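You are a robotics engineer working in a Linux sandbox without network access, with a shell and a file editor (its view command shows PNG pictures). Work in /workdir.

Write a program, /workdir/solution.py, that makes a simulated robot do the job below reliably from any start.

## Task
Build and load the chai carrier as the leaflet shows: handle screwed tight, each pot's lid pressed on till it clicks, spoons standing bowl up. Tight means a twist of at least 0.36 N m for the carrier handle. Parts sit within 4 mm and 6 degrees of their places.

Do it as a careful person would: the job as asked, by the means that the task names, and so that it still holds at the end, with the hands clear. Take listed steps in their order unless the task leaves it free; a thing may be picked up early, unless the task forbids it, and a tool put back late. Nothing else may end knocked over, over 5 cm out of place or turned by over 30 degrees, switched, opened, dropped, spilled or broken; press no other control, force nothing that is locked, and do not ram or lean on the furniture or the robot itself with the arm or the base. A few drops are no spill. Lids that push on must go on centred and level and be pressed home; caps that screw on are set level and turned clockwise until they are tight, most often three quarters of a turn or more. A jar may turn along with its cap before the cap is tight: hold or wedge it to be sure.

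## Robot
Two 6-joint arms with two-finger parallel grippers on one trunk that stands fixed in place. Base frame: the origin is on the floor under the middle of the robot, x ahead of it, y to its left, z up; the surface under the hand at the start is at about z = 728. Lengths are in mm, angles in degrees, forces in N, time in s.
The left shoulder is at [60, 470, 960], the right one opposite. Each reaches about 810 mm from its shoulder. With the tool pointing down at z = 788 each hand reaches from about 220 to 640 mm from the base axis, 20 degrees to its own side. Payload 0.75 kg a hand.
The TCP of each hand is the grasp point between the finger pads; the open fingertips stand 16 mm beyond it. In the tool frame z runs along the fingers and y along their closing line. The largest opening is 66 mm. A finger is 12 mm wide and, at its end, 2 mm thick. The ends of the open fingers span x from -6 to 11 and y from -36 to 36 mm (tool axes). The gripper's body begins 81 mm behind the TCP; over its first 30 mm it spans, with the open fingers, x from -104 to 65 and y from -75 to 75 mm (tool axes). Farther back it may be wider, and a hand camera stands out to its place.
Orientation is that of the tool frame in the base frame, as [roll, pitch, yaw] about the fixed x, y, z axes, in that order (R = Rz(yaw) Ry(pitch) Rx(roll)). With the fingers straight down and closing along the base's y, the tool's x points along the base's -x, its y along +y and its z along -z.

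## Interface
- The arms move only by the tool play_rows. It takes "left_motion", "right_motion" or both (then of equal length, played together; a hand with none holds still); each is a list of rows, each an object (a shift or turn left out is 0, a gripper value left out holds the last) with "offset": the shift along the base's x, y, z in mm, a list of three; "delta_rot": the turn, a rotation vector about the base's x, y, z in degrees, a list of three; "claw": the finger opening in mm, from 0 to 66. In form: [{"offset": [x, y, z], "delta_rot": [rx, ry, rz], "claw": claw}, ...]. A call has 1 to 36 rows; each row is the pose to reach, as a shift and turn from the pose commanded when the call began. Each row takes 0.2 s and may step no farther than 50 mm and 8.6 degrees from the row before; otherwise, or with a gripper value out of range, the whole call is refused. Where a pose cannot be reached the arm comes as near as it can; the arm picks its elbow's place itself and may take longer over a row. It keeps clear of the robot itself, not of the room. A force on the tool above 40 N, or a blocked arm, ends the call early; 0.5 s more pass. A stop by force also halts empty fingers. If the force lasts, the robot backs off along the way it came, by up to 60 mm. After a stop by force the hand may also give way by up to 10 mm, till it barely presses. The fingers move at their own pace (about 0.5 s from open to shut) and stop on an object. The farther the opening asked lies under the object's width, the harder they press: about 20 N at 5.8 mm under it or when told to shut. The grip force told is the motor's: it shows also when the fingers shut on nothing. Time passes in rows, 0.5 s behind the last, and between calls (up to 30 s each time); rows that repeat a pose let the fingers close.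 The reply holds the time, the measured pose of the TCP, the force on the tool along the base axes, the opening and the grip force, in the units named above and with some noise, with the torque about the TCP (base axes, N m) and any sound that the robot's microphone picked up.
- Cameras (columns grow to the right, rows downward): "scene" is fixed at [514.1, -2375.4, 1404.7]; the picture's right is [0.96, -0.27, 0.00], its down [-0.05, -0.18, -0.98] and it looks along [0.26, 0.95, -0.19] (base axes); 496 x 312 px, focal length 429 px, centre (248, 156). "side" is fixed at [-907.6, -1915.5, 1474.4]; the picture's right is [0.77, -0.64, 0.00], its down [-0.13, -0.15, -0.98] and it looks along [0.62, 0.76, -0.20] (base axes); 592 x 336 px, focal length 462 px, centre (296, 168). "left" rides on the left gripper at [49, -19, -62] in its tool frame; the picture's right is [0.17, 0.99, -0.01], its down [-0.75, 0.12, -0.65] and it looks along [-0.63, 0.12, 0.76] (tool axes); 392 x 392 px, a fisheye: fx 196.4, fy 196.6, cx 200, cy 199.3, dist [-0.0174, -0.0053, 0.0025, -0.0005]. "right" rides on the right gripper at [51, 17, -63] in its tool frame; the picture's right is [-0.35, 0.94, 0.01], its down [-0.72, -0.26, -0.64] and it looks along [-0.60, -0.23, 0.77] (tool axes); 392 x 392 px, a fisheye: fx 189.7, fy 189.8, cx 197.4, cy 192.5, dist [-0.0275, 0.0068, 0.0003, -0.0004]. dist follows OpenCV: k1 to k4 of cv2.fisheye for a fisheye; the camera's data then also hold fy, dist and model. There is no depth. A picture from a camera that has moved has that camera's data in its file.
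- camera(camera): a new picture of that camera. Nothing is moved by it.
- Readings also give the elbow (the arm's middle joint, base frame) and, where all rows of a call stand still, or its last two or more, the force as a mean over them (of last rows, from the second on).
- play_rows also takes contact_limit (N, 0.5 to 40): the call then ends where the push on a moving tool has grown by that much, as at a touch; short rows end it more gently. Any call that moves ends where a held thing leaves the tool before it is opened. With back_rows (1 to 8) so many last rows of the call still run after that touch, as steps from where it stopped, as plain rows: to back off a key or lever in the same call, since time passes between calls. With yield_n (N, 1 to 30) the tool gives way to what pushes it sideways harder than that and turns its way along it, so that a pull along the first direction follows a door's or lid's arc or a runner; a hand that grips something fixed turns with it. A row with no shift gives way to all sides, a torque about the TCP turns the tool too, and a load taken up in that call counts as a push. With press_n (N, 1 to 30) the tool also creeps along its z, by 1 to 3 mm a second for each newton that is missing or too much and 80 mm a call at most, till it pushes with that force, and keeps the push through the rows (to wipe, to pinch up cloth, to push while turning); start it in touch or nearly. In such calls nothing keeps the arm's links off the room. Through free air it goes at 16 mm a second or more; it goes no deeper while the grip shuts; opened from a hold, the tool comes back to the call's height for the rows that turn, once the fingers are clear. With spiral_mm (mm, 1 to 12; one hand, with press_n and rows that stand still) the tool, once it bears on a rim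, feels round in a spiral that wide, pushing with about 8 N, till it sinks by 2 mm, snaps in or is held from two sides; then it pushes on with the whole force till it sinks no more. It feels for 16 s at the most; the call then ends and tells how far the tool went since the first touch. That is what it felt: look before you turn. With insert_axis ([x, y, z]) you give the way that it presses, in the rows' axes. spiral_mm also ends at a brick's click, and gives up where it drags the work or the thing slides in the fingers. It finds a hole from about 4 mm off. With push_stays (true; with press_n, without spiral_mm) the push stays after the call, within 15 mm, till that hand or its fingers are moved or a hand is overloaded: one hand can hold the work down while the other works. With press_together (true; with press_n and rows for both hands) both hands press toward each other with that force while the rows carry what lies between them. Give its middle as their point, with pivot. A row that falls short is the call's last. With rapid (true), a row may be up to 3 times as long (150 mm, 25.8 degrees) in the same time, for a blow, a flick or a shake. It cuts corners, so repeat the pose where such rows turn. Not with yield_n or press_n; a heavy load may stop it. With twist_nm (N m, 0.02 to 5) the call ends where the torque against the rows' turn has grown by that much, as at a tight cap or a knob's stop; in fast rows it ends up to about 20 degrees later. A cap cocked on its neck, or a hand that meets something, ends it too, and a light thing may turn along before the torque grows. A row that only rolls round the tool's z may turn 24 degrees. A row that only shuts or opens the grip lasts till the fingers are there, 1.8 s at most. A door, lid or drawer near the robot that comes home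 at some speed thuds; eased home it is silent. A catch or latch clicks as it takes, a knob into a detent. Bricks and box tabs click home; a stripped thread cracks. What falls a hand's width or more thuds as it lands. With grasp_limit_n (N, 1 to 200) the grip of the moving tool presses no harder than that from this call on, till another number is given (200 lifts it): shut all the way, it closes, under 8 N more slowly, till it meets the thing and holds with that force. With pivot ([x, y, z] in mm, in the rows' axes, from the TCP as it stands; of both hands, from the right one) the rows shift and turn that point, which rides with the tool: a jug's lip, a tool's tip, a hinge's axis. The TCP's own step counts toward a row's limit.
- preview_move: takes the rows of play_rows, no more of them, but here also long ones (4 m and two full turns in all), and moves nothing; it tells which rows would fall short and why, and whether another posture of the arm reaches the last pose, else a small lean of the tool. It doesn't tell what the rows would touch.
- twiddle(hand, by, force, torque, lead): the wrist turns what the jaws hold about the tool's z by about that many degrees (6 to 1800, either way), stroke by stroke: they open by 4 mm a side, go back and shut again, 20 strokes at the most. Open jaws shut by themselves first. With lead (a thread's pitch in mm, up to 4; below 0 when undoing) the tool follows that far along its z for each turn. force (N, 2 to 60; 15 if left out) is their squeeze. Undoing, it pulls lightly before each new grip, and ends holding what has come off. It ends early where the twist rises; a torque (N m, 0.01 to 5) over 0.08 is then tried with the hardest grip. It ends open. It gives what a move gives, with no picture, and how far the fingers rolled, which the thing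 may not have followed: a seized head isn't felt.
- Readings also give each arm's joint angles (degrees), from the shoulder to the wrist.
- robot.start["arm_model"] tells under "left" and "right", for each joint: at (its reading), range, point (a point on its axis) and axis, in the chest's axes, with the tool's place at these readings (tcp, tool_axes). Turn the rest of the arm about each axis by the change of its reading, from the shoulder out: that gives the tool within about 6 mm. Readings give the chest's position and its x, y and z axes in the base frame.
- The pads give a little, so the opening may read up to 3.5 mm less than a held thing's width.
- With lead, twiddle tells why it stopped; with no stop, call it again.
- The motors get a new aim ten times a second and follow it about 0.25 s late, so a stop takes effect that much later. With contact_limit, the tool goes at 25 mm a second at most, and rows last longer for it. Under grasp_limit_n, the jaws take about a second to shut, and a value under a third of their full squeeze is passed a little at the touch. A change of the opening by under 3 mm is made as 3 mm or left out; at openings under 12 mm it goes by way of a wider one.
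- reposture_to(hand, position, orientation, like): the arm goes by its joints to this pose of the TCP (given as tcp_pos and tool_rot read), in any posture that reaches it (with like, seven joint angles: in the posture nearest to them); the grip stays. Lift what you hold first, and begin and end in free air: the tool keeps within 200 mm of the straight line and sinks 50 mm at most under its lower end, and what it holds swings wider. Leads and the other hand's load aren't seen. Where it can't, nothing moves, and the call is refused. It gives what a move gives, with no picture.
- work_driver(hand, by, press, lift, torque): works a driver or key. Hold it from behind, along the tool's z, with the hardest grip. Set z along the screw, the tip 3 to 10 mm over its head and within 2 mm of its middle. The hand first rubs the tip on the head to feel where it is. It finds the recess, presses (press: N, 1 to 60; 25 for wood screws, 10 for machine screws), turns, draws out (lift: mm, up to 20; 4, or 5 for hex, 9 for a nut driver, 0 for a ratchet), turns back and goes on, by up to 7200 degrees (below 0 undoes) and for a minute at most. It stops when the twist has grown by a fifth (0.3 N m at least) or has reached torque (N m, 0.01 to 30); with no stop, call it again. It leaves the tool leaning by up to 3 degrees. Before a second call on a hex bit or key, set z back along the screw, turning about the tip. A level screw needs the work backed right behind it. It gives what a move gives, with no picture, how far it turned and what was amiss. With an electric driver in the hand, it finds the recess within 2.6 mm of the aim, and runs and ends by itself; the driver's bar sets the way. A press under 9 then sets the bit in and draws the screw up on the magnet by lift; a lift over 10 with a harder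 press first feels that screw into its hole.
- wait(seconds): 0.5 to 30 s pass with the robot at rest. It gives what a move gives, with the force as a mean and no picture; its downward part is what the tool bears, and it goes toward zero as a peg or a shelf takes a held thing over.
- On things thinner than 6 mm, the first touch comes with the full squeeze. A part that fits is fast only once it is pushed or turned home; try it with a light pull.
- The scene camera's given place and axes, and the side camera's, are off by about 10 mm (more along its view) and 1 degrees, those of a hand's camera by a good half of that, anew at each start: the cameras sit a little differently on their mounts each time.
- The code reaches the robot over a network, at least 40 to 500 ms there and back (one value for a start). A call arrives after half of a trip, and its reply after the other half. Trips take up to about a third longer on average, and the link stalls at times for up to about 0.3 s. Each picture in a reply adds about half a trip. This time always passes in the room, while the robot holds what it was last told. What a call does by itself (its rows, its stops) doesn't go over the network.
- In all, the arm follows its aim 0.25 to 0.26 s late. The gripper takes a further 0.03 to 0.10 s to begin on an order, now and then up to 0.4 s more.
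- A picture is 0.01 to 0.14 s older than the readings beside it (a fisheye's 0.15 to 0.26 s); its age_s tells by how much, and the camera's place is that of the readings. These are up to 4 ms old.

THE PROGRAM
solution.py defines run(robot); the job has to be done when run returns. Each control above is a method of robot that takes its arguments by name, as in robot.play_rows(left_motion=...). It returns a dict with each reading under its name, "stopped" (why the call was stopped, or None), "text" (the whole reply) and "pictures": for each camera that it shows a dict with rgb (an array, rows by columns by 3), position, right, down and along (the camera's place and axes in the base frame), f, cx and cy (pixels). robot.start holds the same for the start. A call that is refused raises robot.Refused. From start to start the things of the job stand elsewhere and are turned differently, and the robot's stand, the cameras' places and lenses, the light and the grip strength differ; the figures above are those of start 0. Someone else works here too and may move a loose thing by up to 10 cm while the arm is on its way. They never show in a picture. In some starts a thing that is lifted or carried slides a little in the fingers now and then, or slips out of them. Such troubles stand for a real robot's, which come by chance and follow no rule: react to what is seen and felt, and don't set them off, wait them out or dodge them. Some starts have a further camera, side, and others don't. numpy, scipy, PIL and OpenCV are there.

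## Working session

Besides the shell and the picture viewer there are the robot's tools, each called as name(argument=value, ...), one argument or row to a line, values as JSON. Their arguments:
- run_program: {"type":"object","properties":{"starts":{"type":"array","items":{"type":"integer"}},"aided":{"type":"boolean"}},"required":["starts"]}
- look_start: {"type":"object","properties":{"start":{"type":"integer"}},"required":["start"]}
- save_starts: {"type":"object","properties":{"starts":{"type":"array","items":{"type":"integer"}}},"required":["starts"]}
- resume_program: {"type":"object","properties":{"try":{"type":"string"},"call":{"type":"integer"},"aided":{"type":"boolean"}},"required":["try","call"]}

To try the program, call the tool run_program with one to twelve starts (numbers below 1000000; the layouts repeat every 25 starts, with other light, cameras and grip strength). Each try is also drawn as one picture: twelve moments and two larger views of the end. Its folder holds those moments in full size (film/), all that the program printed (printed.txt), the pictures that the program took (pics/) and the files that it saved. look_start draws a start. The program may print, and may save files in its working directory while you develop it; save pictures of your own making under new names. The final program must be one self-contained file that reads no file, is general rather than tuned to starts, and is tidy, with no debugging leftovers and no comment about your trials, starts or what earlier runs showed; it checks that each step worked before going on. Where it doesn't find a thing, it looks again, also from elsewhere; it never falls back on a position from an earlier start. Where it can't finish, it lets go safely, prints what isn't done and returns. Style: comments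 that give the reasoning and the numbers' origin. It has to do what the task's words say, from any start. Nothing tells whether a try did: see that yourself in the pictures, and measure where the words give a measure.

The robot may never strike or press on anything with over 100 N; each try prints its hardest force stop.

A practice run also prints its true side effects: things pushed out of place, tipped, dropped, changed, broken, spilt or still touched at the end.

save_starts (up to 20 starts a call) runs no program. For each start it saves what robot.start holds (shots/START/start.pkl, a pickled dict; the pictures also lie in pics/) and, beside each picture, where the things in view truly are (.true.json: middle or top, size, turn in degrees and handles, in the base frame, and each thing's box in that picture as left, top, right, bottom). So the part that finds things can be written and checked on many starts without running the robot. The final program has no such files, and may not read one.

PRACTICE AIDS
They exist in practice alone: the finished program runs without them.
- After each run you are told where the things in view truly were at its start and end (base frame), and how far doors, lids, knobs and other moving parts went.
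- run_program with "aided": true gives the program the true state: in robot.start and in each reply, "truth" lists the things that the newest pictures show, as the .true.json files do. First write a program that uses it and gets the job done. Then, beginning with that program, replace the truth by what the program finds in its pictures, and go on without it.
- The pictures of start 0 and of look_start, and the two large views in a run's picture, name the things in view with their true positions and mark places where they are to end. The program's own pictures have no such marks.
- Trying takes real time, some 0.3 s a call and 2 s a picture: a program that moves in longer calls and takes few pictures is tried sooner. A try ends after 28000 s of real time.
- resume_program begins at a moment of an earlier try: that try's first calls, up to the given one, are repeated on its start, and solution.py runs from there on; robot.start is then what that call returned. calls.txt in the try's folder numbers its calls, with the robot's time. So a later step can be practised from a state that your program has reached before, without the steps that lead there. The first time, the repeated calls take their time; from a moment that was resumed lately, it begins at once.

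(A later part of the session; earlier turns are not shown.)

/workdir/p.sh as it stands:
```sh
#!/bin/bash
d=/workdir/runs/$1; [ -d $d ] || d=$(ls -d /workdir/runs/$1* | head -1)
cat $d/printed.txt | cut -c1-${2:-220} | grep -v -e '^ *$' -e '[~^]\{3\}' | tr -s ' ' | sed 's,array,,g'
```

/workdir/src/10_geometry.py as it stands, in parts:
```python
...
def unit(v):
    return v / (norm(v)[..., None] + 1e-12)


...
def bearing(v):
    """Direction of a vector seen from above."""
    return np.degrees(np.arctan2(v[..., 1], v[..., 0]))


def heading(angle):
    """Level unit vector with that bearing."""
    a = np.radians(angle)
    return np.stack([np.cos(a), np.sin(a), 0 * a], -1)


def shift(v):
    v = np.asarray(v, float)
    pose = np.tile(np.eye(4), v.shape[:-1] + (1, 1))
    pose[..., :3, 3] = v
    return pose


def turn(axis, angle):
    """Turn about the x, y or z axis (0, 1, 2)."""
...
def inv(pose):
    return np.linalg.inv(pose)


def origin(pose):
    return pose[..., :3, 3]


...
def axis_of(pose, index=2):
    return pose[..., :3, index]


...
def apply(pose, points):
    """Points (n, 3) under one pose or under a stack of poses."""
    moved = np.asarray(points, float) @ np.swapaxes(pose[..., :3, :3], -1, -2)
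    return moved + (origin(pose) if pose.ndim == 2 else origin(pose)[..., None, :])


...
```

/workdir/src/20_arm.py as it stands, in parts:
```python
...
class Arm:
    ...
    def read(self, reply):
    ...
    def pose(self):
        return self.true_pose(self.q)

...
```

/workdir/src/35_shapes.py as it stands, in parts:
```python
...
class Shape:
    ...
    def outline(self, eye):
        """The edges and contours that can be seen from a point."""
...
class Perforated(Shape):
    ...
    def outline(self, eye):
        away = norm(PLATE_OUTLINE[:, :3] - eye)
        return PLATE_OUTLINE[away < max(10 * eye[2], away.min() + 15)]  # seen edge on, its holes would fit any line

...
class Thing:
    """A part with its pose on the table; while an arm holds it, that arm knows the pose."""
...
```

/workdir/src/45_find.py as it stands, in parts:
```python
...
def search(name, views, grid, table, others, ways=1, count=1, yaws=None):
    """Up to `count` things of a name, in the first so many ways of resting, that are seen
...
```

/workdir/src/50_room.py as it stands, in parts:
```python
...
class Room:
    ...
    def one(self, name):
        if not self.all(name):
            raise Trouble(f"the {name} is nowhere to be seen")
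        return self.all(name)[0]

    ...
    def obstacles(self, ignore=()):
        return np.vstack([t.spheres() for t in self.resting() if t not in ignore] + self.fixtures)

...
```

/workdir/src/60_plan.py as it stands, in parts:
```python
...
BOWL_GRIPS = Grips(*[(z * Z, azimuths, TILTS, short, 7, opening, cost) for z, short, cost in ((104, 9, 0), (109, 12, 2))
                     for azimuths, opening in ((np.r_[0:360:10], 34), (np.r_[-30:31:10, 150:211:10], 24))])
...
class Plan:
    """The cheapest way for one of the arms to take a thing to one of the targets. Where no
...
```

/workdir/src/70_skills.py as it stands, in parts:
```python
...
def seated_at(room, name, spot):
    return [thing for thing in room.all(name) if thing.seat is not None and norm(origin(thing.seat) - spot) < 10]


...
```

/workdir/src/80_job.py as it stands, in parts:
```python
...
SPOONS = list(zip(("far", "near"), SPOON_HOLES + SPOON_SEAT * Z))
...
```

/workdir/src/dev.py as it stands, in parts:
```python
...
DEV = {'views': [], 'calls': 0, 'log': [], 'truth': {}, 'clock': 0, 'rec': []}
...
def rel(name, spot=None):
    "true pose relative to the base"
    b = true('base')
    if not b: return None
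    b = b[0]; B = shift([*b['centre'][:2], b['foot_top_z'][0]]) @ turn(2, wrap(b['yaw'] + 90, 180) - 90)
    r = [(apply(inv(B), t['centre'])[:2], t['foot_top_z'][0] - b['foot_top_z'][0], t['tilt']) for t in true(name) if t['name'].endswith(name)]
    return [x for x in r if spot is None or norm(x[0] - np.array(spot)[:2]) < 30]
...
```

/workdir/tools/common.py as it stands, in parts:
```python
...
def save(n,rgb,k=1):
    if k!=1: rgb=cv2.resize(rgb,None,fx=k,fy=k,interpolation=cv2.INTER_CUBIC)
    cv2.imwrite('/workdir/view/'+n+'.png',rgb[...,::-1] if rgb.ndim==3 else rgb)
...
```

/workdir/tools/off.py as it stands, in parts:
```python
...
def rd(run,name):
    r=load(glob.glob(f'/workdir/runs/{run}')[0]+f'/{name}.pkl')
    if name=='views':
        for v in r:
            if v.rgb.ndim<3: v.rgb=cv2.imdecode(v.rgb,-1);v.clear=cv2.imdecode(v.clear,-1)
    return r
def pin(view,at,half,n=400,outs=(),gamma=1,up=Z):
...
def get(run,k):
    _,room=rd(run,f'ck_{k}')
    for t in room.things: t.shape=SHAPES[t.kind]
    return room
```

```bash
cd /workdir && ./p.sh 090_start150075 1500; sed -n 90,137p src/35_shapes.py
```

```text
[938/3] carrier 0.91 288 [-0.6 0.6 0.7 0.1 0.1 0.2]
[938/3] carrier 0.85 241 [ 0.2 -0.1 0.7 0.2 0. -0. ]
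[938/3] carrier 0.67 246 [ 0.3 0.8 0.5 -0.1 -0.2 -0.3]
[938/3] BOWL 3 3 1.2 [-5. 3.2] [(([-4.9, 61.3]), 4.0, 6)]
[938/3] TRUE [{'name': 'carrier base', 'centre': [543.0, 3.0, 752.0], 'size': [330.0, 154.0, 56.0], 'yaw': -102.0, 'tilt': 0, 'foot_top_z': [723.0, 780.0]}, {'name': 'ring plate', 'centre': [543.0, 4.0, 764.0], 'size': [324.0, 148.0, 3.0], 'yaw': -101.0, 'tilt': 0, 'foot_top_z': [762.0, 765.0]}, {'name': 'stirring spoon', 'centre': [604.0, -5.0, 788.0], 'size': [24.0, 8.0, 120.0], 'yaw': -108.0, 'tilt': 6, 'foot_top_z': [727.0, 849.0]}, {'name': 'stirring spoon', 'centre': [488.0, 12.0, 789.0], 'size': [24.0, 8.0, 120.0], 'yaw': 161.0, 'tilt': 3, 'foot_top_z': [728.0, 849.0]}]
[946/6] carrier 0.83 283 [-0.2 -1.9 0.5 0.2 -0.1 0.2]
[946/6] carrier 0.9 255 [ 0.5 0.8 0.3 -0.1 -0. 0.1]
[946/6] carrier 0.89 261 [-0.1 -0.2 0.4 -0. -0.1 -0.2]
[946/6] BOWL 3 3 1.6 [2.6 4.5] [(([ 2.6, -55.7]), 5.0, 3)]
[946/6] TRUE [{'name': 'carrier base', 'centre': [543.0, 3.0, 752.0], 'size': [330.0, 154.0, 56.0], 'yaw': -102.0, 'tilt': 0, 'foot_top_z': [723.0, 780.0]}, {'name': 'ring plate', 'centre': [543.0, 4.0, 764.0], 'size': [324.0, 148.0, 3.0], 'yaw': -101.0, 'tilt': 0, 'foot_top_z': [762.0, 765.0]}, {'name': 'stirring spoon', 'centre': [604.0, -5.0, 788.0], 'size': [24.0, 8.0, 120.0], 'yaw': -108.0, 'tilt': 6, 'foot_top_z': [727.0, 849.0]}, {'name': 'stirring spoon', 'centre': [488.0, 12.0, 789.0], 'size': [24.0, 8.0, 120.0], 'yaw': 161.0, 'tilt': 3, 'foot_top_z': [728.0, 849.0]}]
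[946/6] CHECKPOINT 20 clock 1877.3 MB 132
The carrier is built and loaded.
real 30 MB 132 cpu 5


# The ring plate and the base have x along their length; the plate has z = 0 on its top.
BIG_HOLES = box((-128, -50, 50, 128), (40, -40), [0])
PIN_HOLES = box((-89, 89), [0], [0])
SPOON_HOLES = box([0], (58, -58), [0])
HOLE_RADIUS = 25.7
PLATE_OUTLINE = np.vstack([ring(c, HOLE_RADIUS, 28) for c in BIG_HOLES]
                          + [ring(c, 3.9, 8) for c in (*PIN_HOLES, 0 * Z)]
                          + [ring(c, 3.4, 8) for c in SPOON_HOLES] + [rectangle(162.2, 74.2, 0)])
# Heights above the table: the plate's top on its wooden rest, and the parts of the carrier.
PLATE_REST, TRAY_FLOOR, PLATE_SEAT, PIN_TOP, STUD_TOP = 19.0, 4.0, 41.0, 48.0, 56.0
LEANING = turn(0, -20)  # a leaflet
BAR_HEIGHT = 131.2  # the axis of the handle's wooden bar above its socket's mouth
BOWL_MIDDLE = 102 * Z  # of a spoon, from its tip


class Perforated(Shape):
    """The ring plate: thin, and things show through its holes."""

    def outline(self, eye):
        away = norm(PLATE_OUTLINE[:, :3] - eye)
        return PLATE_OUTLINE[away < max(10 * eye[2], away.min() + 15)]  # seen edge on, its holes would fit any line

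    def hides(self, points, eye, margin):
        crossing = points + (eye - points) * (points[:, 2:] / (points[:, 2:] - eye[2] + 1e-9))
        return ((points[:, 2] * eye[2] < -np.abs(eye[2])) & np.all(np.abs(crossing) < [163, 75, 1], 1)
                & (cdist(crossing, BIG_HOLES).min(1) > HOLE_RADIUS - margin))


SHAPES = {
    "plate": Perforated(boxes=[((-162, 162), (-74, 74), (-3, 0))]),
    "base": Shape(lathe((TRAY_FLOOR, STUD_TOP - 0.5, 3.8))
                  + [(at + a, at + b, ra, rb) for at in PIN_HOLES
                     for a, b, ra, rb in lathe((TRAY_FLOOR, 38, 7), (38, PIN_TOP, 3))]
                  + [(at + TRAY_FLOOR * Z, at + 19 * Z, 8.5, 8.5) for at in SPOON_HOLES],
                  boxes=[((-165, 165), (-77, 77), (0, 10))]),
    "sleeve": Shape(lathe((0, 34, 11)), lines=[ring(34 * Z, 4.6, 10)], spacing=3),
    "handle": Shape(lathe((0, 17.5, 12.9), (17.5, 25.5, 12.8, 5), (25.5, BAR_HEIGHT - 9, 5))
                    + [(x0 * X + BAR_HEIGHT * Z, x1 * X + BAR_HEIGHT * Z, r0, r1)
                       for x0, x1, r0, r1 in ((-39.6, 0, 8, 10.8), (0, 39.6, 10.8, 8))]),
    "glass": Shape(lathe((0, 85, 21, 28.5)), spacing=9, see_through=True,
                   lines=[ring(85 * Z, 27.7, 44, RIDGE), ring(7 * Z, 20, 16, RIDGE), ring(1 * Z, 20, 20, RIDGE)]),
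    "pot": Shape(lathe((1, 69.3, 24.3)), lines=[ring(69.3 * Z, 22.3, 30)]),
    "lid": Shape(lathe((0, 11, 28), (11, 22, 6), (22, 27, 8))),
    "spoon": Shape(lathe((0, 86, 2.55)), ovals=[(BOWL_MIDDLE, np.array([12, 3.5, 18]))],
                   lines=[ring(0, 2.55, 40)]),  # its tip is small, but counts much
    # Not parts of the carrier: the plate's rest, and the block that the spoons stand in.
```

```bash
cd /workdir && cat tools/off.py | head -60; ls runs/089_start150075/pics | tail -16; ls runs/090_start150075/pics
```

```text
import glob,sys,types,time,os
from common import *
np.set_printoptions(precision=2,suppress=True,linewidth=220)
for f in sorted(glob.glob('/workdir/src/[0-9]*.py')): exec(compile(open(f).read(),f,'exec'))
class FakeRobot:
    def __init__(s,d): s.start=d
def over(view,outs=(),k=3,crop=None,mask=False,gamma=1):
    im=np.uint8((np.asarray(view.rgb)/255.)**gamma*255)
    if mask is not False:
        m=view.clear if mask is True else mask
        im=im.copy();im[(cv2.dilate(m,np.ones((3,3)))-m)>0]=(0,0,255)
    im=cv2.resize(im,None,fx=k,fy=k,interpolation=cv2.INTER_CUBIC)
    for o,col in zip(outs,[(0,255,0),(255,0,255),(0,255,255),(255,255,0)]*20):
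        for u in view.project(np.asarray(o)[:,:3]): cv2.circle(im,tuple(np.int32(((u+.5)*k-.5)*8)),8,col,-1,cv2.LINE_AA,3)
    if crop is not None:
        c=np.int32(view.project(np.asarray(crop[0],float))*k);h=int(crop[1]*k);im=np.pad(im,((h,h),(h,h),(0,0)));c=np.clip(c,0,392*k).astype(int);im=im[c[1]:c[1]+2*h,c[0]:c[0]+2*h]
    return im[::-1,::-1]
exec(compile(open('/workdir/src/dev.py').read(),'/workdir/src/dev.py','exec'))
np.set_printoptions(precision=2,suppress=True,linewidth=220)
def rd(run,name):
    r=load(glob.glob(f'/workdir/runs/{run}')[0]+f'/{name}.pkl')
    if name=='views':
        for v in r:
            if v.rgb.ndim<3: v.rgb=cv2.imdecode(v.rgb,-1);v.clear=cv2.imdecode(v.clear,-1)
    return r
def pin(view,at,half,n=400,outs=(),gamma=1,up=Z):
    "virtual pinhole picture looking at a point, +-half mm wide there"
    at=np.asarray(at,float);d=unit(at-view.eye);r=unit(np.cross(d,up));dn=np.cross(d,r)
    u,v=np.meshgrid(*[np.linspace(-half,half,n)]*2)
    px=view.project(at+u[...,None]*r+v[...,None]*dn)
    im=cv2.remap(view.rgb,np.float32(px),None,cv2.INTER_CUBIC);im=np.uint8((im/255.)**gamma*255)
    for o,col in zip(outs,[(0,255,0),(255,0,255),(0,255,255),(255,255,0)]*20):
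        P=np.asarray(o)[:,:3]-view.eye;P=P/(P@d)[:,None]*norm(at-view.eye)
        for a,b in zip(P@r,P@dn): cv2.circle(im,(int((a/half+1)/2*(n-1)*8),int((b/half+1)/2*(n-1)*8)),8,col,-1,cv2.LINE_AA,3)
    return im
def wire(piece,n=8):
    h=ConvexHull(piece);E=set()
    for s,nb,eq in zip(h.simplices,h.neighbors,h.equations):
        for k in range(3):
            if eq[:3]@h.equations[nb[k]][:3]<.999: E.add(tuple(sorted(np.delete(s,k))))
    return np.vstack([np.linspace(piece[a],piece[b],n) for a,b in E])
def surveys(pat='0[01][923]_start*'):
    return sorted([d.split('/')[-2] for d in glob.glob(f'/workdir/runs/{pat}/ck_sur.pkl')],key=lambda d:int(d.split('start')[1]))
def sur(d):
    V=rd(d,'views');_,(room,plate,G)=rd(d,'ck_sur');DEV['truth']=V[-1].truth;return V,room,plate,G
def get(run,k):
    _,room=rd(run,f'ck_{k}')
    for t in room.things: t.shape=SHAPES[t.kind]
    return room
962_right.json
962_right.png
965_right.json
965_right.png
977_right.json
977_right.png
979_right.json
979_right.png
982_right.json
982_right.png
986_left.json
986_left.png
988_left.json
988_left.png
990_left.json
990_left.png
1003_left.json
1003_left.png
1005_left.json
1005_left.png
1007_left.json
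1007_left.png
991_left.json
991_left.png
995_right.json
995_right.png
997_right.json
997_right.png
999_right.json
999_right.png
```

```bash
cd /workdir/tools && cat > sp.py <<'E'
from off import *
from PIL import Image
rows=[]
for run,ks in (('089_start150075',(0,1)),('090_start150075',(0,))):
    V=rd(run,'views');R=[r for r in rd(run,'rec') if r[0]=='bowl']
    for k in ks:
        cams,found,base,seat=R[k][3]
        foot=apply(base,seat);row=[]
        for i,p in cams:
            v=V[i];v.pose=p
            line=np.array([foot+z*Z for z in range(36,125,4)])
            o=Thing('spoon',found);out=apply(found,o.shape.outline(apply(inv(found),v.eye))[:,:3])
            row.append(pin(v,foot+70*Z,65,400,[line,out[::2]]))
        rows.append(np.hstack(row))
Image.fromarray(np.vstack(rows)).save('/workdir/view/sp150075.png')
E
python3 sp.py
```

```text
(no output)
```

View /workdir/view/sp150075.png

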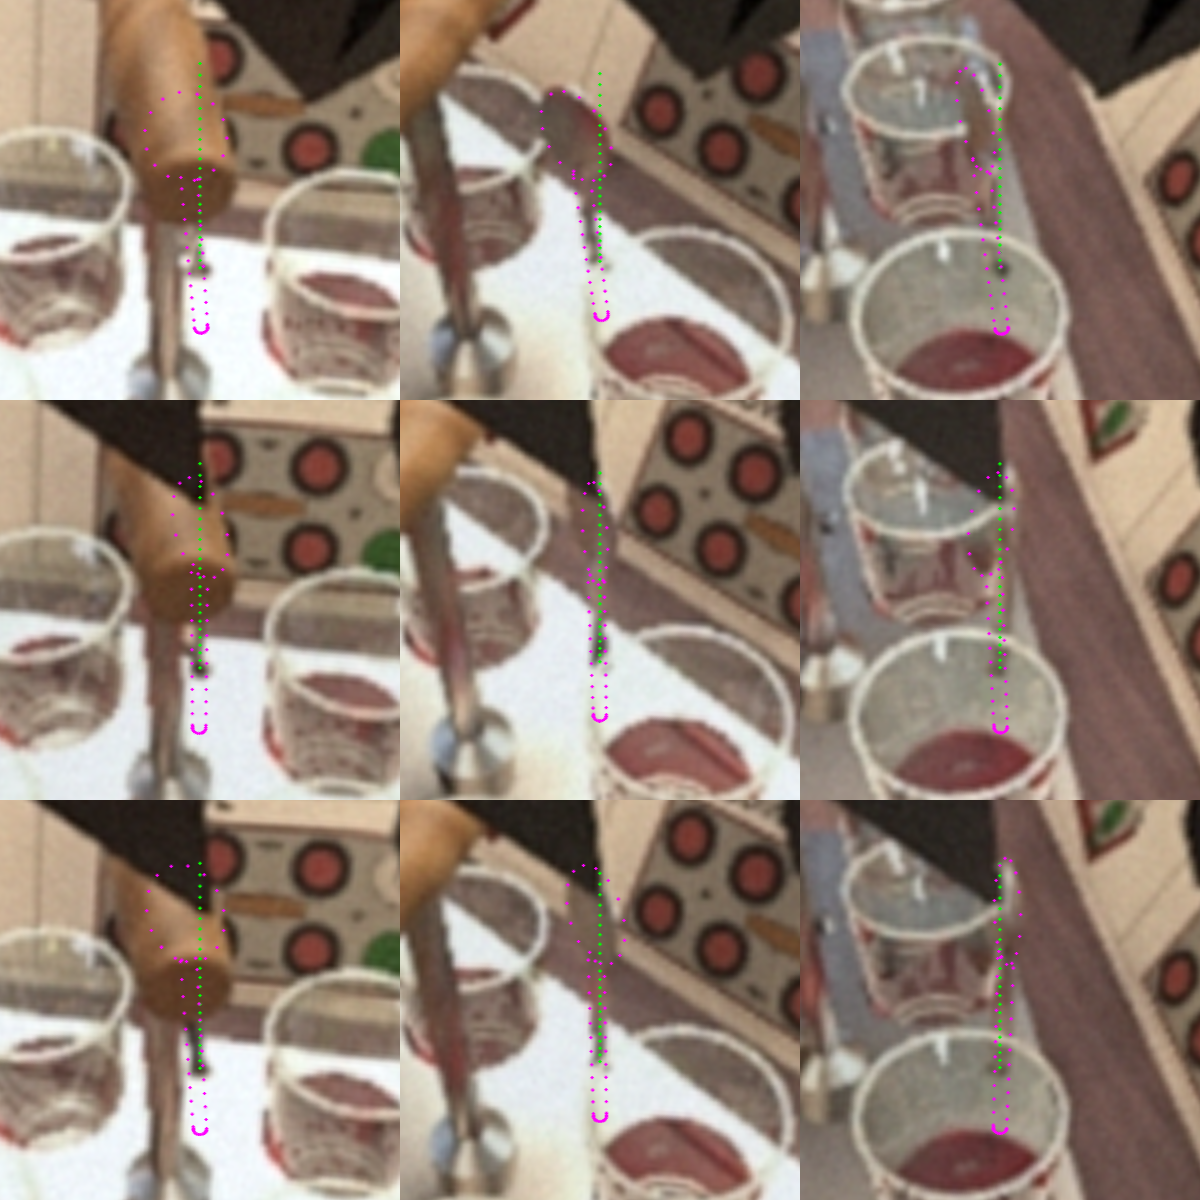

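```bash
cd /workdir && sed -n '/def look_at/,/^    def [a-z_]*(/p' src/50_room.py; sed -n '/^def release/,/^def [a-z_]*(/p' src/*.py; sed -n '/^def refit(/,/^def [a-z_]*(/p' src/*.py; sed -n '/^def best_views(/,/^def [a-z_]*(/p' src/*.py; sed -n '/def grip(/,/^    def [a-z_]*(/p' src/20_arm.py; sed -n '/def park(/,/^    def [a-z_]*(/p' src/50_room.py; sed -n '/def travel(/,/^    def [a-z_]*(/p' src/50_room.py; sed -n 72,82p src/60_plan.py
```

```text
    def look_at(self, arm, point, swing=0, tilt=5, away=210):
        """Take a picture of a spot, from about `away` with the least tilt that the arm can
        reach; steeper if the deck would hide it. Gives it in a list, empty if there is no way."""
        if arm not in self.arms:
            return []
        if not arm.partner.held:
            self.park(arm.partner)
        for more in (0, 50, 100):
            tilts = np.r_[tilt:62:4.0, tilt - 4:-25:-4.0]
            q, ok = arm.solve(aimed(point, arm.outward(point) + swing, tilts)
                              @ shift(np.outer(away + more + tilts, [0.08, 0, -1])))
            in_sight = ok & past_deck(origin(arm.true_pose(q) @ arm.mount), point - 40 * X)
            for goal in q[in_sight if in_sight.any() else ok][:4:3]:
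                pose, pieces = arm.true_pose(goal[None]), finger_pieces(arm.width) + hand_pieces(arm)
                obstacles = np.vstack([self.obstacles(), self.body_of(arm.partner) + [0, 0, 0, 18]])
                if clearance(pose, pieces, obstacles, self.floor) > 12 and self.route(arm, goal) is not None:
                    try:
                        self.travel(arm, goal)
                    except Trouble as trouble:  # a picture from where it has got to may do as well
                        print(f"On the way to look: {trouble}.")
                    return [arm.look()]
        return []


def release(arm, wider=12):
    """Open a little and draw the fingers back, as far as the arm can."""
    if arm.held:
        arm.let_go()
    arm.grip(arm.width + wider)
    for back in (BACK, BACK * 0.7, BACK * 0.4):
        path = arm.straight(arm.pose @ shift(-back * Z), step=10)
        if path:
            arm.follow(path)
            break


def pick(room, plan):
def refit(thing, views, screens=(), slack=None, about=None, reaches=(6, 4, 3, 2)):
    """Move a copy of a thing onto the edges nearby. Its merit is over 1 if it is there."""
    found = copy.copy(thing)
    found.merit = found.in_view = 0
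    views = best_views(thing, views)
    if views:
        flat = thing.toppled if thing.kind == "spoon" else lean(thing.pose) < 1 and thing.kind != "handle"
        usual = STANDING if flat else LYING
        fit = Fit(thing.shape.outline, thing.pose, views, slack or usual, reaches,
                  [screen for screen in screens if screen is not thing],
                  shift(thing.middle if about is None else about))
        found.pose, found.in_view = fit.pose, fit.in_view
        if colour_fits(found, views):  # a glimpse of a small part proves little
            found.merit = fit.share * min(1, fit.in_view / 0.4) / LEAST_SHARE.get(thing.kind, 0.5)
    return found


def refit_widely(thing, views, screens):
def best_views(thing, views, count=4):
    """The nearest views that have most of a thing in them."""
    points = thing.spheres()[:, :3]
    worth = [view.sees(points).mean()**2 / norm(view.eye - thing.middle) for view in views]
    return [views[i] for i in np.argsort(worth)[::-1][:count] if worth[i] > 0]


def colour_fits(thing, views):
    def grip(self, opening, **options):
        self.play([self.command] * 2, claw=opening, **options)
        return self.width

    def strength(self):
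    def park(self, arm):
        if not self.is_parked(arm):
            self.travel(arm, self.home(arm))

    def look_at(self, arm, point, swing=0, tilt=5, away=210):
    def travel(self, arm, goal):
        path = self.route(arm, goal)
        if path is None:
            self.failed.append(arm.true_pose(goal))
            raise Trouble(f"no free way for the {arm.side} arm")
        arm.extra_trail *= 0.7
        stopped = arm.follow(path)
        if stopped:
            raise Trouble(f"the {arm.side} arm was stopped on its way: {stopped}")
        miss = untwist(inv(arm.true_pose(goal)) @ arm.pose)
        arm.command_known &= norm(miss[:3]) < 6 and norm(miss[3:]) < 1  # what friction can explain
        arm.fix_command()
        if norm(origin(arm.pose) - origin(arm.true_pose(goal))) > 14:
            raise Trouble(f"the {arm.side} arm is held up at {origin(arm.pose).round()}")

    def is_parked(self, arm):
                  *[([0, y, -1.5], [90, 270], TILTS[:8], 6, 48, 66, 0) for y in (40, -40)],
                  *[(at, [0, 180], TILTS[:8], 6, 8.5, 30, 1.5) for at in box((50, 128, -50, -128), (70, -70), [-1.5])],
                  *[(at, [90, 270], TILTS[:8], 6, 8.5, 30, 2) for at in box((158, -158), (40, -40), [-1.5])])
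# In the carrier, only a spoon's bowl stands out over the glasses. Edge on, it is narrower.
BOWL_GRIPS = Grips(*[(z * Z, azimuths, TILTS, short, 7, opening, cost) for z, short, cost in ((104, 9, 0), (109, 12, 2))
                     for azimuths, opening in ((np.r_[0:360:10], 34), (np.r_[-30:31:10, 150:211:10], 24))])
# The turns about its own z under which a thing is the same to take, and the same once placed.
ANY_TURN, HALF_TURN = turn(2, np.arange(0, 360, 10)), turn(2, np.array([0, 180]))
ROUND = ("glass", "pot", "lid", "sleeve")
BACK = 48.0  # the hand comes and goes along its fingers from this far off
# How far a thing is lifted to come free, or lowered to go home: the depth of its seat and more.
```

```bash
cd /workdir/tools && cat > sp2.py <<'E'
from off import *
from PIL import Image
tiles=[]
for d in sorted(glob.glob('/workdir/runs/089_*')):
    run=d.split('/')[-1]
    V=rd(run,'views');R=[r for r in rd(run,'rec') if r[0]=='bowl']
    far=[r for r in R if r[3][3][1]>0][-1]
    cams,found,base,seat=far[3]
    foot=apply(base,seat);row=[]
    for i,p in cams:
        v=V[i];v.pose=p
        o=Thing('spoon',found);out=apply(found,o.shape.outline(apply(inv(found),v.eye))[:,:3])
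        im=pin(v,foot+80*Z,55,250,[out[::3]]);cv2.putText(im,run[9:],(3,14),0,.5,(255,255,0));row.append(im)
    tiles.append(np.hstack(row))
Image.fromarray(np.vstack([np.hstack(tiles[i:i+2]) for i in range(0,12,2)])).save('/workdir/view/sp_far089.png')
E
python3 sp2.py
```

```text
(no output)
```

View /workdir/view/sp_far089.png

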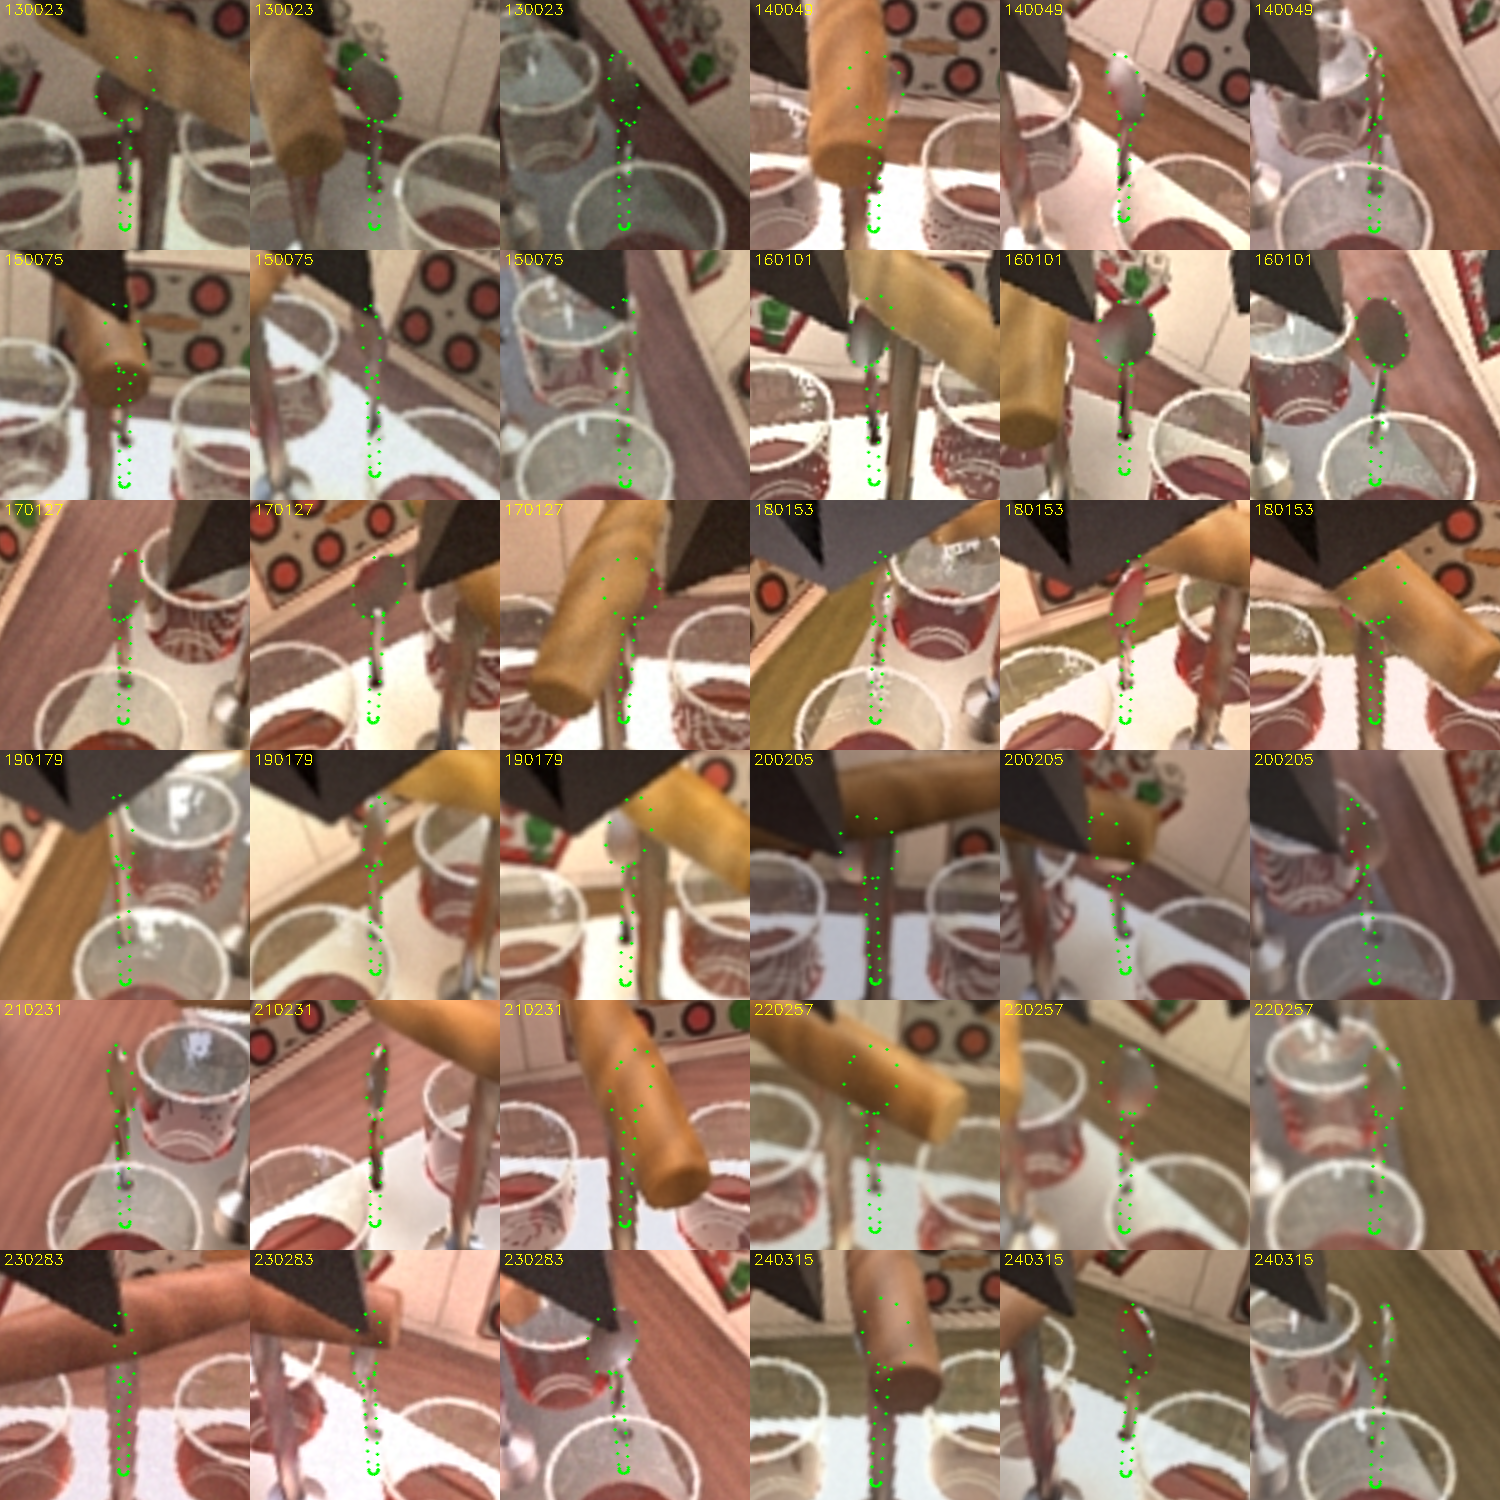

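```bash
cd /workdir/tools && cat > sp3.py <<'E'
from off import *
import re
for d in sorted(glob.glob('/workdir/runs/0[5-8]*')):
    run=d.split('/')[-1]
    if not os.path.exists(d+'/log.pkl') or not os.path.exists(d+'/ck_18.pkl'): continue
    txt=open(d+'/printed.txt').read()
    m=re.search(r'\[(\d+)/\d+\] CHECKPOINT 17',txt); n=re.search(r'\[(\d+)/\d+\] CHECKPOINT 18',txt)
    if not n: continue
    try: L=rd(run,'log')
    except Exception as e: continue
    if 'truth' not in L[-1][3]: continue
    a=int(m.group(1)) if m else L[0][0]; b=int(n.group(1))
    seq={58:[],-58:[]}
    for c,name,kw,r in L:
        if a-8<=c<=b+8 and 'truth' in r:
            DEV['truth']=r['truth']
            for y in seq:
                x=rel('spoon',[0,y])
                if x and (not seq[y] or seq[y][-1][1]!=x[0][2]): seq[y].append((c-a,x[0][2]))
    print(run,b-a,seq)
E
timeout 500 python3 sp3.py
```

```text
050_start175 70 {58: [(-8, 0), (7, 3)], -58: [(-8, 1), (-7, 2), (-6, 1), (-2, 4), (7, 6)]}
050_start176 55 {58: [(-8, 3)], -58: [(-8, 1), (-2, 0), (4, 2), (22, 1), (23, 3)]}
050_start178 69 {58: [(-8, 4), (33, 5)], -58: [(-8, 1), (-5, 2), (-4, 1), (-2, 0), (4, 4)]}
050_start179 67 {58: [(-8, 3)], -58: [(-8, 2), (-4, 1), (-2, 3), (6, 2), (7, 3), (19, 2), (21, 3), (32, 2), (33, 3)]}
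050_start180 63 {58: [(0, 3)], -58: [(-8, 1), (-2, 0), (4, 1), (6, 0), (17, 1), (19, 0), (27, 1), (28, 0), (39, 3)]}
050_start181 54 {58: [(-8, 4)], -58: [(-8, 2), (-6, 1), (-3, 0), (-2, 5), (14, 4), (17, 5)]}
050_start184 73 {58: [(-8, 3), (7, 4)], -58: [(-8, 1), (-2, 2), (19, 1), (22, 0), (33, 2)]}
050_start185 60 {58: [(-8, 0), (4, 1), (5, 0), (16, 2), (19, 3), (26, 2), (37, 3)], -58: [(-8, 1), (-6, 2), (-5, 1), (-2, 3), (26, 4)]}
050_start186 62 {58: [(-8, 3), (-3, 4)], -58: [(-8, 0), (-6, 1), (-5, 0), (-3, 1), (-2, 3), (6, 2), (7, 3)]}
050_start187 63 {58: [(-8, 4), (4, 5), (42, 6)], -58: [(-8, 1), (-3, 0), (-2, 5), (4, 4)]}
051_start189 61 {58: [(-8, 0), (7, 3), (18, 0), (30, 4), (31, 5)], -58: [(-8, 1), (-6, 0), (-2, 4), (7, 5)]}
051_start190 67 {58: [(-8, 3), (20, 4), (45, 3)], -58: [(-8, 0), (-7, 1), (-6, 0), (6, 1), (7, 4)]}
051_start191 65 {58: [(-8, 0), (4, 3), (41, 4)], -58: [(-8, 1), (-2, 0), (4, 4)]}
051_start192 74 {58: [(-8, 4), (7, 5)], -58: [(-8, 1), (-2, 3), (7, 4)]}
051_start194 68 {58: [(-8, 0), (4, 4), (5, 5)], -58: [(-8, 1), (-2, 4), (-1, 3), (5, 4)]}
051_start195 63 {58: [(-8, 4)], -58: [(-8, 1), (-7, 0), (4, 5)]}
051_start197 63 {58: [(-8, 0), (5, 1), (6, 0), (18, 3), (30, 5)], -58: [(-8, 1), (-4, 0), (-2, 1), (-1, 0), (4, 2), (42, 3)]}
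051_start198 85 {58: [(-8, 0), (26, 1), (27, 2), (38, 1), (39, 2), (50, 1), (60, 2)], -58: [(-8, 1), (-7, 0), (-6, 1), (-2, 0), (26, 1), (27, 0), (38, 1), (39, 0), (50, 2), (51, 1), (52, 0), (60, 2)]}
051_start199 63 {58: [(-8, 2), (-3, 3), (16, 2), (17, 3)], -58: [(-8, 1), (-3, 0), (4, 1), (5, 3)]}
051_start207 49 {58: [(-8, 3), (5, 4), (25, 5)], -58: [(-8, 2), (-5, 3), (-4, 2), (-2, 0), (6, 2), (7, 4)]}
051_start208 57 {58: [(-8, 2), (5, 3), (6, 1), (7, 2), (15, 3), (25, 2), (35, 3)], -58: [(-8, 1), (-2, 3), (5, 4), (24, 5)]}
052_start200 71 {58: [(-8, 5), (21, 6)], -58: [(-8, 1), (-3, 0), (7, 3)]}
052_start201 52 {58: [(-8, 4), (4, 5)], -58: [(-8, 1), (-2, 3), (-1, 4)]}
052_start203 67 {58: [(-8, 4), (31, 3), (32, 4), (42, 3)], -58: [(-8, 1), (-2, 0), (7, 3), (8, 4)]}
052_start204 70 {58: [(-8, 5), (26, 6)], -58: [(-8, 2), (-7, 1), (-6, 2), (-5, 1), (-3, 0), (4, 5), (15, 4), (18, 5), (26, 6)]}
052_start205 68 {58: [(-8, 4)], -58: [(-8, 4), (-6, 3), (4, 2), (5, 3), (43, 4)]}
052_start209 91 {58: [(-8, 5)], -58: [(-8, 2), (-5, 1), (-2, 3), (67, 2)]}
052_start210 64 {58: [(-8, 4)], -58: [(-8, 1), (-7, 2), (-6, 1), (-2, 0), (7, 2), (8, 3), (30, 2), (40, 3)]}
052_start211 65 {58: [(-8, 3), (17, 4)], -58: [(-8, 2), (-5, 1), (-2, 4), (-1, 5), (8, 4), (18, 5)]}
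052_start223 62 {58: [(-8, 5)], -58: [(-8, 3), (-3, 2), (-2, 3), (4, 4)]}
052_start248 60 {58: [(-8, 0), (4, 2), (15, 3)], -58: [(-8, 1), (-2, 4), (4, 3), (15, 4)]}
058_start227 63 {58: [(-8, 4)], -58: [(-8, 1), (-3, 0), (-2, 4)]}
058_start252 0 {58: [(-8, 3)], -58: [(-8, 1), (-2, 2), (-1, 3)]}
058_start822 64 {58: [(0, 5)], -58: [(-8, 2), (-7, 1), (-2, 0), (4, 2), (5, 3)]}
059_start377 0 {58: [(-8, 4)], -58: [(-8, 1), (-6, 2)]}
059_start402 0 {58: [(-8, 3)], -58: [(-8, 2), (-6, 1), (-2, 3)]}
060_start198 89 {58: [(0, 0), (27, 1), (28, 2), (29, 3)], -58: [(0, 0), (27, 1), (28, 2), (39, 0), (40, 3)]}
064_start212 66 {58: [(-8, 3)], -58: [(-8, 1), (-7, 2), (-5, 1), (-2, 0), (4, 2), (5, 0), (16, 1), (17, 0), (41, 1), (42, 2)]}
064_start213 62 {58: [(-8, 3), (5, 4)], -58: [(-8, 2), (-2, 5), (27, 6)]}
064_start215 64 {58: [(-8, 2), (5, 3), (16, 4)], -58: [(-8, 2), (-6, 3), (-5, 2), (-2, 4)]}
064_start216 62 {58: [(-8, 4)], -58: [(-8, 2), (-2, 0), (-1, 4)]}
064_start217 61 {58: [(-8, 4)], -58: [(-8, 2), (-2, 3), (-1, 4), (29, 5)]}
064_start218 98 {58: [(-8, 1), (7, 4), (8, 5), (17, 6)], -58: [(-8, 1), (-6, 0), (-5, 1), (-2, 4)]}
064_start219 76 {58: [(-8, 0), (8, 3), (9, 5)], -58: [(-8, 1), (-7, 0), (-6, 1), (-5, 0), (-4, 1), (-2, 0), (7, 4), (29, 5)]}
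064_start893 59 {58: [(-8, 2), (16, 0), (24, 2), (25, 1), (26, 0), (33, 2), (34, 3)], -58: [(-8, 1), (-5, 0), (-2, 4), (-1, 3), (4, 4)]}
064_start914 60 {58: [(-8, 3), (7, 4)], -58: [(-8, 1), (-5, 0), (4, 1), (15, 2), (24, 1), (25, 0), (26, 2), (35, 1), (36, 2)]}
067_start214 63 {58: [(-8, 5)], -58: [(-8, 1), (-6, 0), (-2, 4), (-1, 3), (4, 4)]}
067_start221 64 {58: [(-8, 0), (7, 3), (10, 5), (40, 6)], -58: [(-8, 2), (-2, 3), (7, 1), (8, 3), (19, 4)]}
067_start222 75 {58: [(-8, 0), (4, 3)], -58: [(-8, 2), (-7, 3), (-6, 2), (-2, 5), (-1, 4), (7, 5)]}
067_start223 61 {58: [(-8, 3)], -58: [(-8, 3), (-7, 2), (-2, 3), (19, 2), (27, 3)]}
067_start224 66 {58: [(-8, 4)], -58: [(-8, 1), (-7, 2), (-2, 0), (4, 1), (5, 5)]}
067_start225 59 {58: [(-8, 4)], -58: [(-8, 1), (-2, 0), (4, 3), (25, 4), (27, 5)]}
067_start226 56 {58: [(-8, 0), (5, 2), (6, 3)], -58: [(-8, 2), (-5, 1), (4, 0), (5, 2), (6, 4), (34, 5)]}
067_start228 71 {58: [(-8, 3)], -58: [(-8, 2), (7, 3)]}
067_start229 50 {58: [(-8, 2), (-5, 4)], -58: [(-8, 2), (-2, 0), (5, 1), (6, 3)]}
067_start230 72 {58: [(-8, 4)], -58: [(-8, 1), (-2, 0), (7, 2)]}
067_start55 63 {58: [(-8, 2), (5, 3), (38, 4)], -58: [(-8, 0), (-5, 1), (-1, 0), (5, 2), (6, 3), (16, 4), (27, 5)]}
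067_start80 79 {58: [(-8, 3), (6, 2), (7, 3), (35, 2), (36, 1), (37, 0), (45, 1), (46, 2)], -58: [(-8, 2), (-3, 1), (-2, 2), (5, 1), (6, 2), (36, 3), (56, 4)]}
068_start229 66 {58: [(-8, 3), (41, 4)], -58: [(-8, 1), (-6, 0), (-4, 1), (-2, 4)]}
068_start231 64 {58: [(-8, 4)], -58: [(-8, 0), (-6, 1), (-3, 2), (-2, 4), (14, 3), (39, 4), (40, 3), (41, 4)]}
068_start232 46 {58: [(-8, 0), (7, 1), (8, 3), (19, 1), (20, 3)], -58: [(-8, 1), (-7, 2), (-2, 4), (-1, 3), (7, 4)]}
068_start233 60 {58: [(-8, 4)], -58: [(-8, 2), (-2, 5)]}
068_start235 26 {58: [(-8, 5), (14, 4), (15, 1), (16, 2), (18, 3)], -58: []}
068_start236 65 {58: [(-8, 3)], -58: [(-8, 1), (-2, 2), (-1, 3), (18, 2), (19, 3), (40, 4)]}
068_start237 61 {58: [(-8, 2), (4, 3)], -58: [(-8, 1), (-2, 3), (13, 4), (24, 5)]}
068_start238 60 {58: [(-8, 5)], -58: [(-8, 1), (-3, 0), (5, 2), (21, 3), (36, 1), (37, 0)]}
068_start239 0 {58: [(-8, 3)], -58: [(-8, 1), (-4, 0), (-2, 4)]}
068_start240 65 {58: [(0, 0), (4, 3), (27, 4)], -58: [(-8, 0), (-5, 1), (-2, 2), (4, 0), (5, 2), (13, 3), (14, 4), (26, 5)]}
068_start80 76 {58: [(-8, 0), (5, 3), (52, 4)], -58: [(-8, 2), (-2, 4), (-1, 0), (5, 6), (15, 5)]}
074_start234 83 {58: [(-8, 5)], -58: [(-8, 2), (-7, 1), (-5, 2), (10, 3)]}
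074_start235 60 {58: [(-8, 4)], -58: [(-8, 1), (-5, 0), (-4, 1), (-2, 4), (17, 5)]}
074_start239 0 {58: [(-8, 0)], -58: [(-8, 1), (-1, 0)]}
074_start241 62 {58: [(-8, 2), (19, 3), (39, 4)], -58: [(-8, 0), (-3, 1), (-2, 5), (9, 6)]}
074_start242 62 {58: [(-8, 5)], -58: [(-8, 0), (-5, 1), (-2, 3), (18, 4)]}
074_start243 71 {58: [(-8, 0), (6, 1), (7, 0), (17, 2), (18, 3), (27, 0), (28, 3), (39, 4)], -58: [(-8, 2), (-2, 3), (6, 4), (9, 5)]}
074_start244 61 {58: [(-8, 0), (4, 3), (38, 4)], -58: [(-8, 1), (-7, 2), (-2, 5)]}
074_start245 79 {58: [(-8, 4)], -58: [(-8, 0), (-5, 1), (-2, 3), (46, 4), (47, 3), (48, 4), (58, 3)]}
074_start247 9 {58: [(-8, 4)], -58: []}
074_start249 59 {58: [(-8, 3), (14, 4)], -58: [(-8, 1), (-5, 0), (-3, 1), (-2, 4), (-1, 3), (5, 5)]}
074_start250 60 {58: [(-8, 5), (5, 6)], -58: [(-8, 1), (-6, 0), (-3, 1), (-2, 3)]}
```

```bash
cd /workdir/tools && cat > sp4.py <<'E'
from off import *
for d in sorted(glob.glob('/workdir/runs/089_*')):
    run=d.split('/')[-1]; out=[]
    R=[r for r in rd(run,'rec') if r[0]=='bowl' and r[3][3][1]>0][0]
    cams,found,b,seat=R[3]
    for k in (17,18):
        room=get(run,k);base=room.one('base');room.reserve=1;room.failed=[]
        spoon=seated_at(room,'spoon',SPOONS[0][1])[0]
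        spoon.seat=inv(b)@shift(apply(b,seat))@turn(2,bearing(axis_of(found,0)))
        row=[]
        for ang in (0,90,180,270):
            off=7*heading(ang);stroke=-off-2.5*unit(off)
            spoon.pose=shift(off)@base.pose@spoon.seat
            p=Plan(room,spoon,shift([stroke])@spoon.pose,later=room.obstacles([spoon]),grips=BOWL_GRIPS)
            row.append(round(p.cost,1))
        out.append((origin(base.pose)[:2].round(),row))
    print(run,round(bearing(axis_of(room.one('handle').pose,0))),out,flush=True)
E
timeout 550 python3 sp4.py
```

```text
089_start130023 -143 [(array([ 388., -100.]), [np.float64(0.6), np.float64(0.7), np.float64(0.7), np.float64(0.7)]), (array([ 559., -114.]), [np.float64(3.2), np.float64(3.4), np.float64(2.9), np.float64(3.1)])]
089_start140049 176 [(array([372., -33.]), [np.float64(1.1), np.float64(1.3), np.float64(1.2), np.float64(1.2)]), (array([559., -29.]), [np.float64(2.9), np.float64(3.1), np.float64(2.7), np.float64(2.7)])]
089_start150075 6 [(array([360.,  18.]), [np.float64(0.9), np.float64(1.1), np.float64(1.0), np.float64(1.0)]), (array([542.,  10.]), [np.float64(3.1), np.float64(3.1), np.float64(2.8), np.float64(2.8)])]
089_start160101 -147 [(array([378., -37.]), [np.float64(0.9), np.float64(1.0), np.float64(0.9), np.float64(0.9)]), (array([557., -45.]), [np.float64(5.6), np.float64(5.6), np.float64(4.6), np.float64(5.0)])]
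089_start170127 -10 [(array([364., 130.]), [np.float64(0.8), np.float64(0.9), np.float64(0.9), np.float64(0.9)]), (array([535., 131.]), [np.float64(1.9), np.float64(1.8), np.float64(1.8), np.float64(2.0)])]
089_start180153 35 [(array([365.,  28.]), [np.float64(1.0), np.float64(1.1), np.float64(1.0), np.float64(1.0)]), (array([536.,  55.]), [np.float64(4.3), np.float64(4.6), np.float64(4.0), np.float64(5.4)])]
089_start190179 -146 [(array([373., -20.]), [np.float64(0.9), np.float64(1.1), np.float64(1.0), np.float64(1.0)]), (array([535.,   5.]), [np.float64(3.7), np.float64(3.7), np.float64(3.8), np.float64(4.0)])]
089_start200205 101 [(array([384.,  19.]), [np.float64(1.4), np.float64(1.4), np.float64(1.6), np.float64(1.3)]), (array([556., -17.]), [inf, np.float64(inf), np.float64(inf), np.float64(inf)])]
089_start210231 -169 [(array([362., -14.]), [np.float64(1.1), np.float64(1.2), np.float64(1.1), np.float64(1.1)]), (array([513.,  13.]), [np.float64(3.1), np.float64(3.3), np.float64(2.9), np.float64(3.0)])]
089_start220257 -137 [(array([368., -84.]), [np.float64(0.6), np.float64(0.6), np.float64(0.6), np.float64(0.6)]), (array([ 460., -117.]), [np.float64(0.8), np.float64(0.9), np.float64(0.9), np.float64(0.8)])]
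089_start230283 103 [(array([370., -73.]), [np.float64(1.4), np.float64(1.3), np.float64(1.5), np.float64(1.4)]), (array([537., -57.]), [np.float64(6.9), np.float64(7.2), np.float64(7.2), np.float64(5.9)])]
089_start240315 -179 [(array([403., -52.]), [np.float64(1.4), np.float64(1.5), np.float64(1.5), np.float64(1.4)]), (array([558., -36.]), [np.float64(4.3), np.float64(4.2), np.float64(4.0), np.float64(3.6)])]
```

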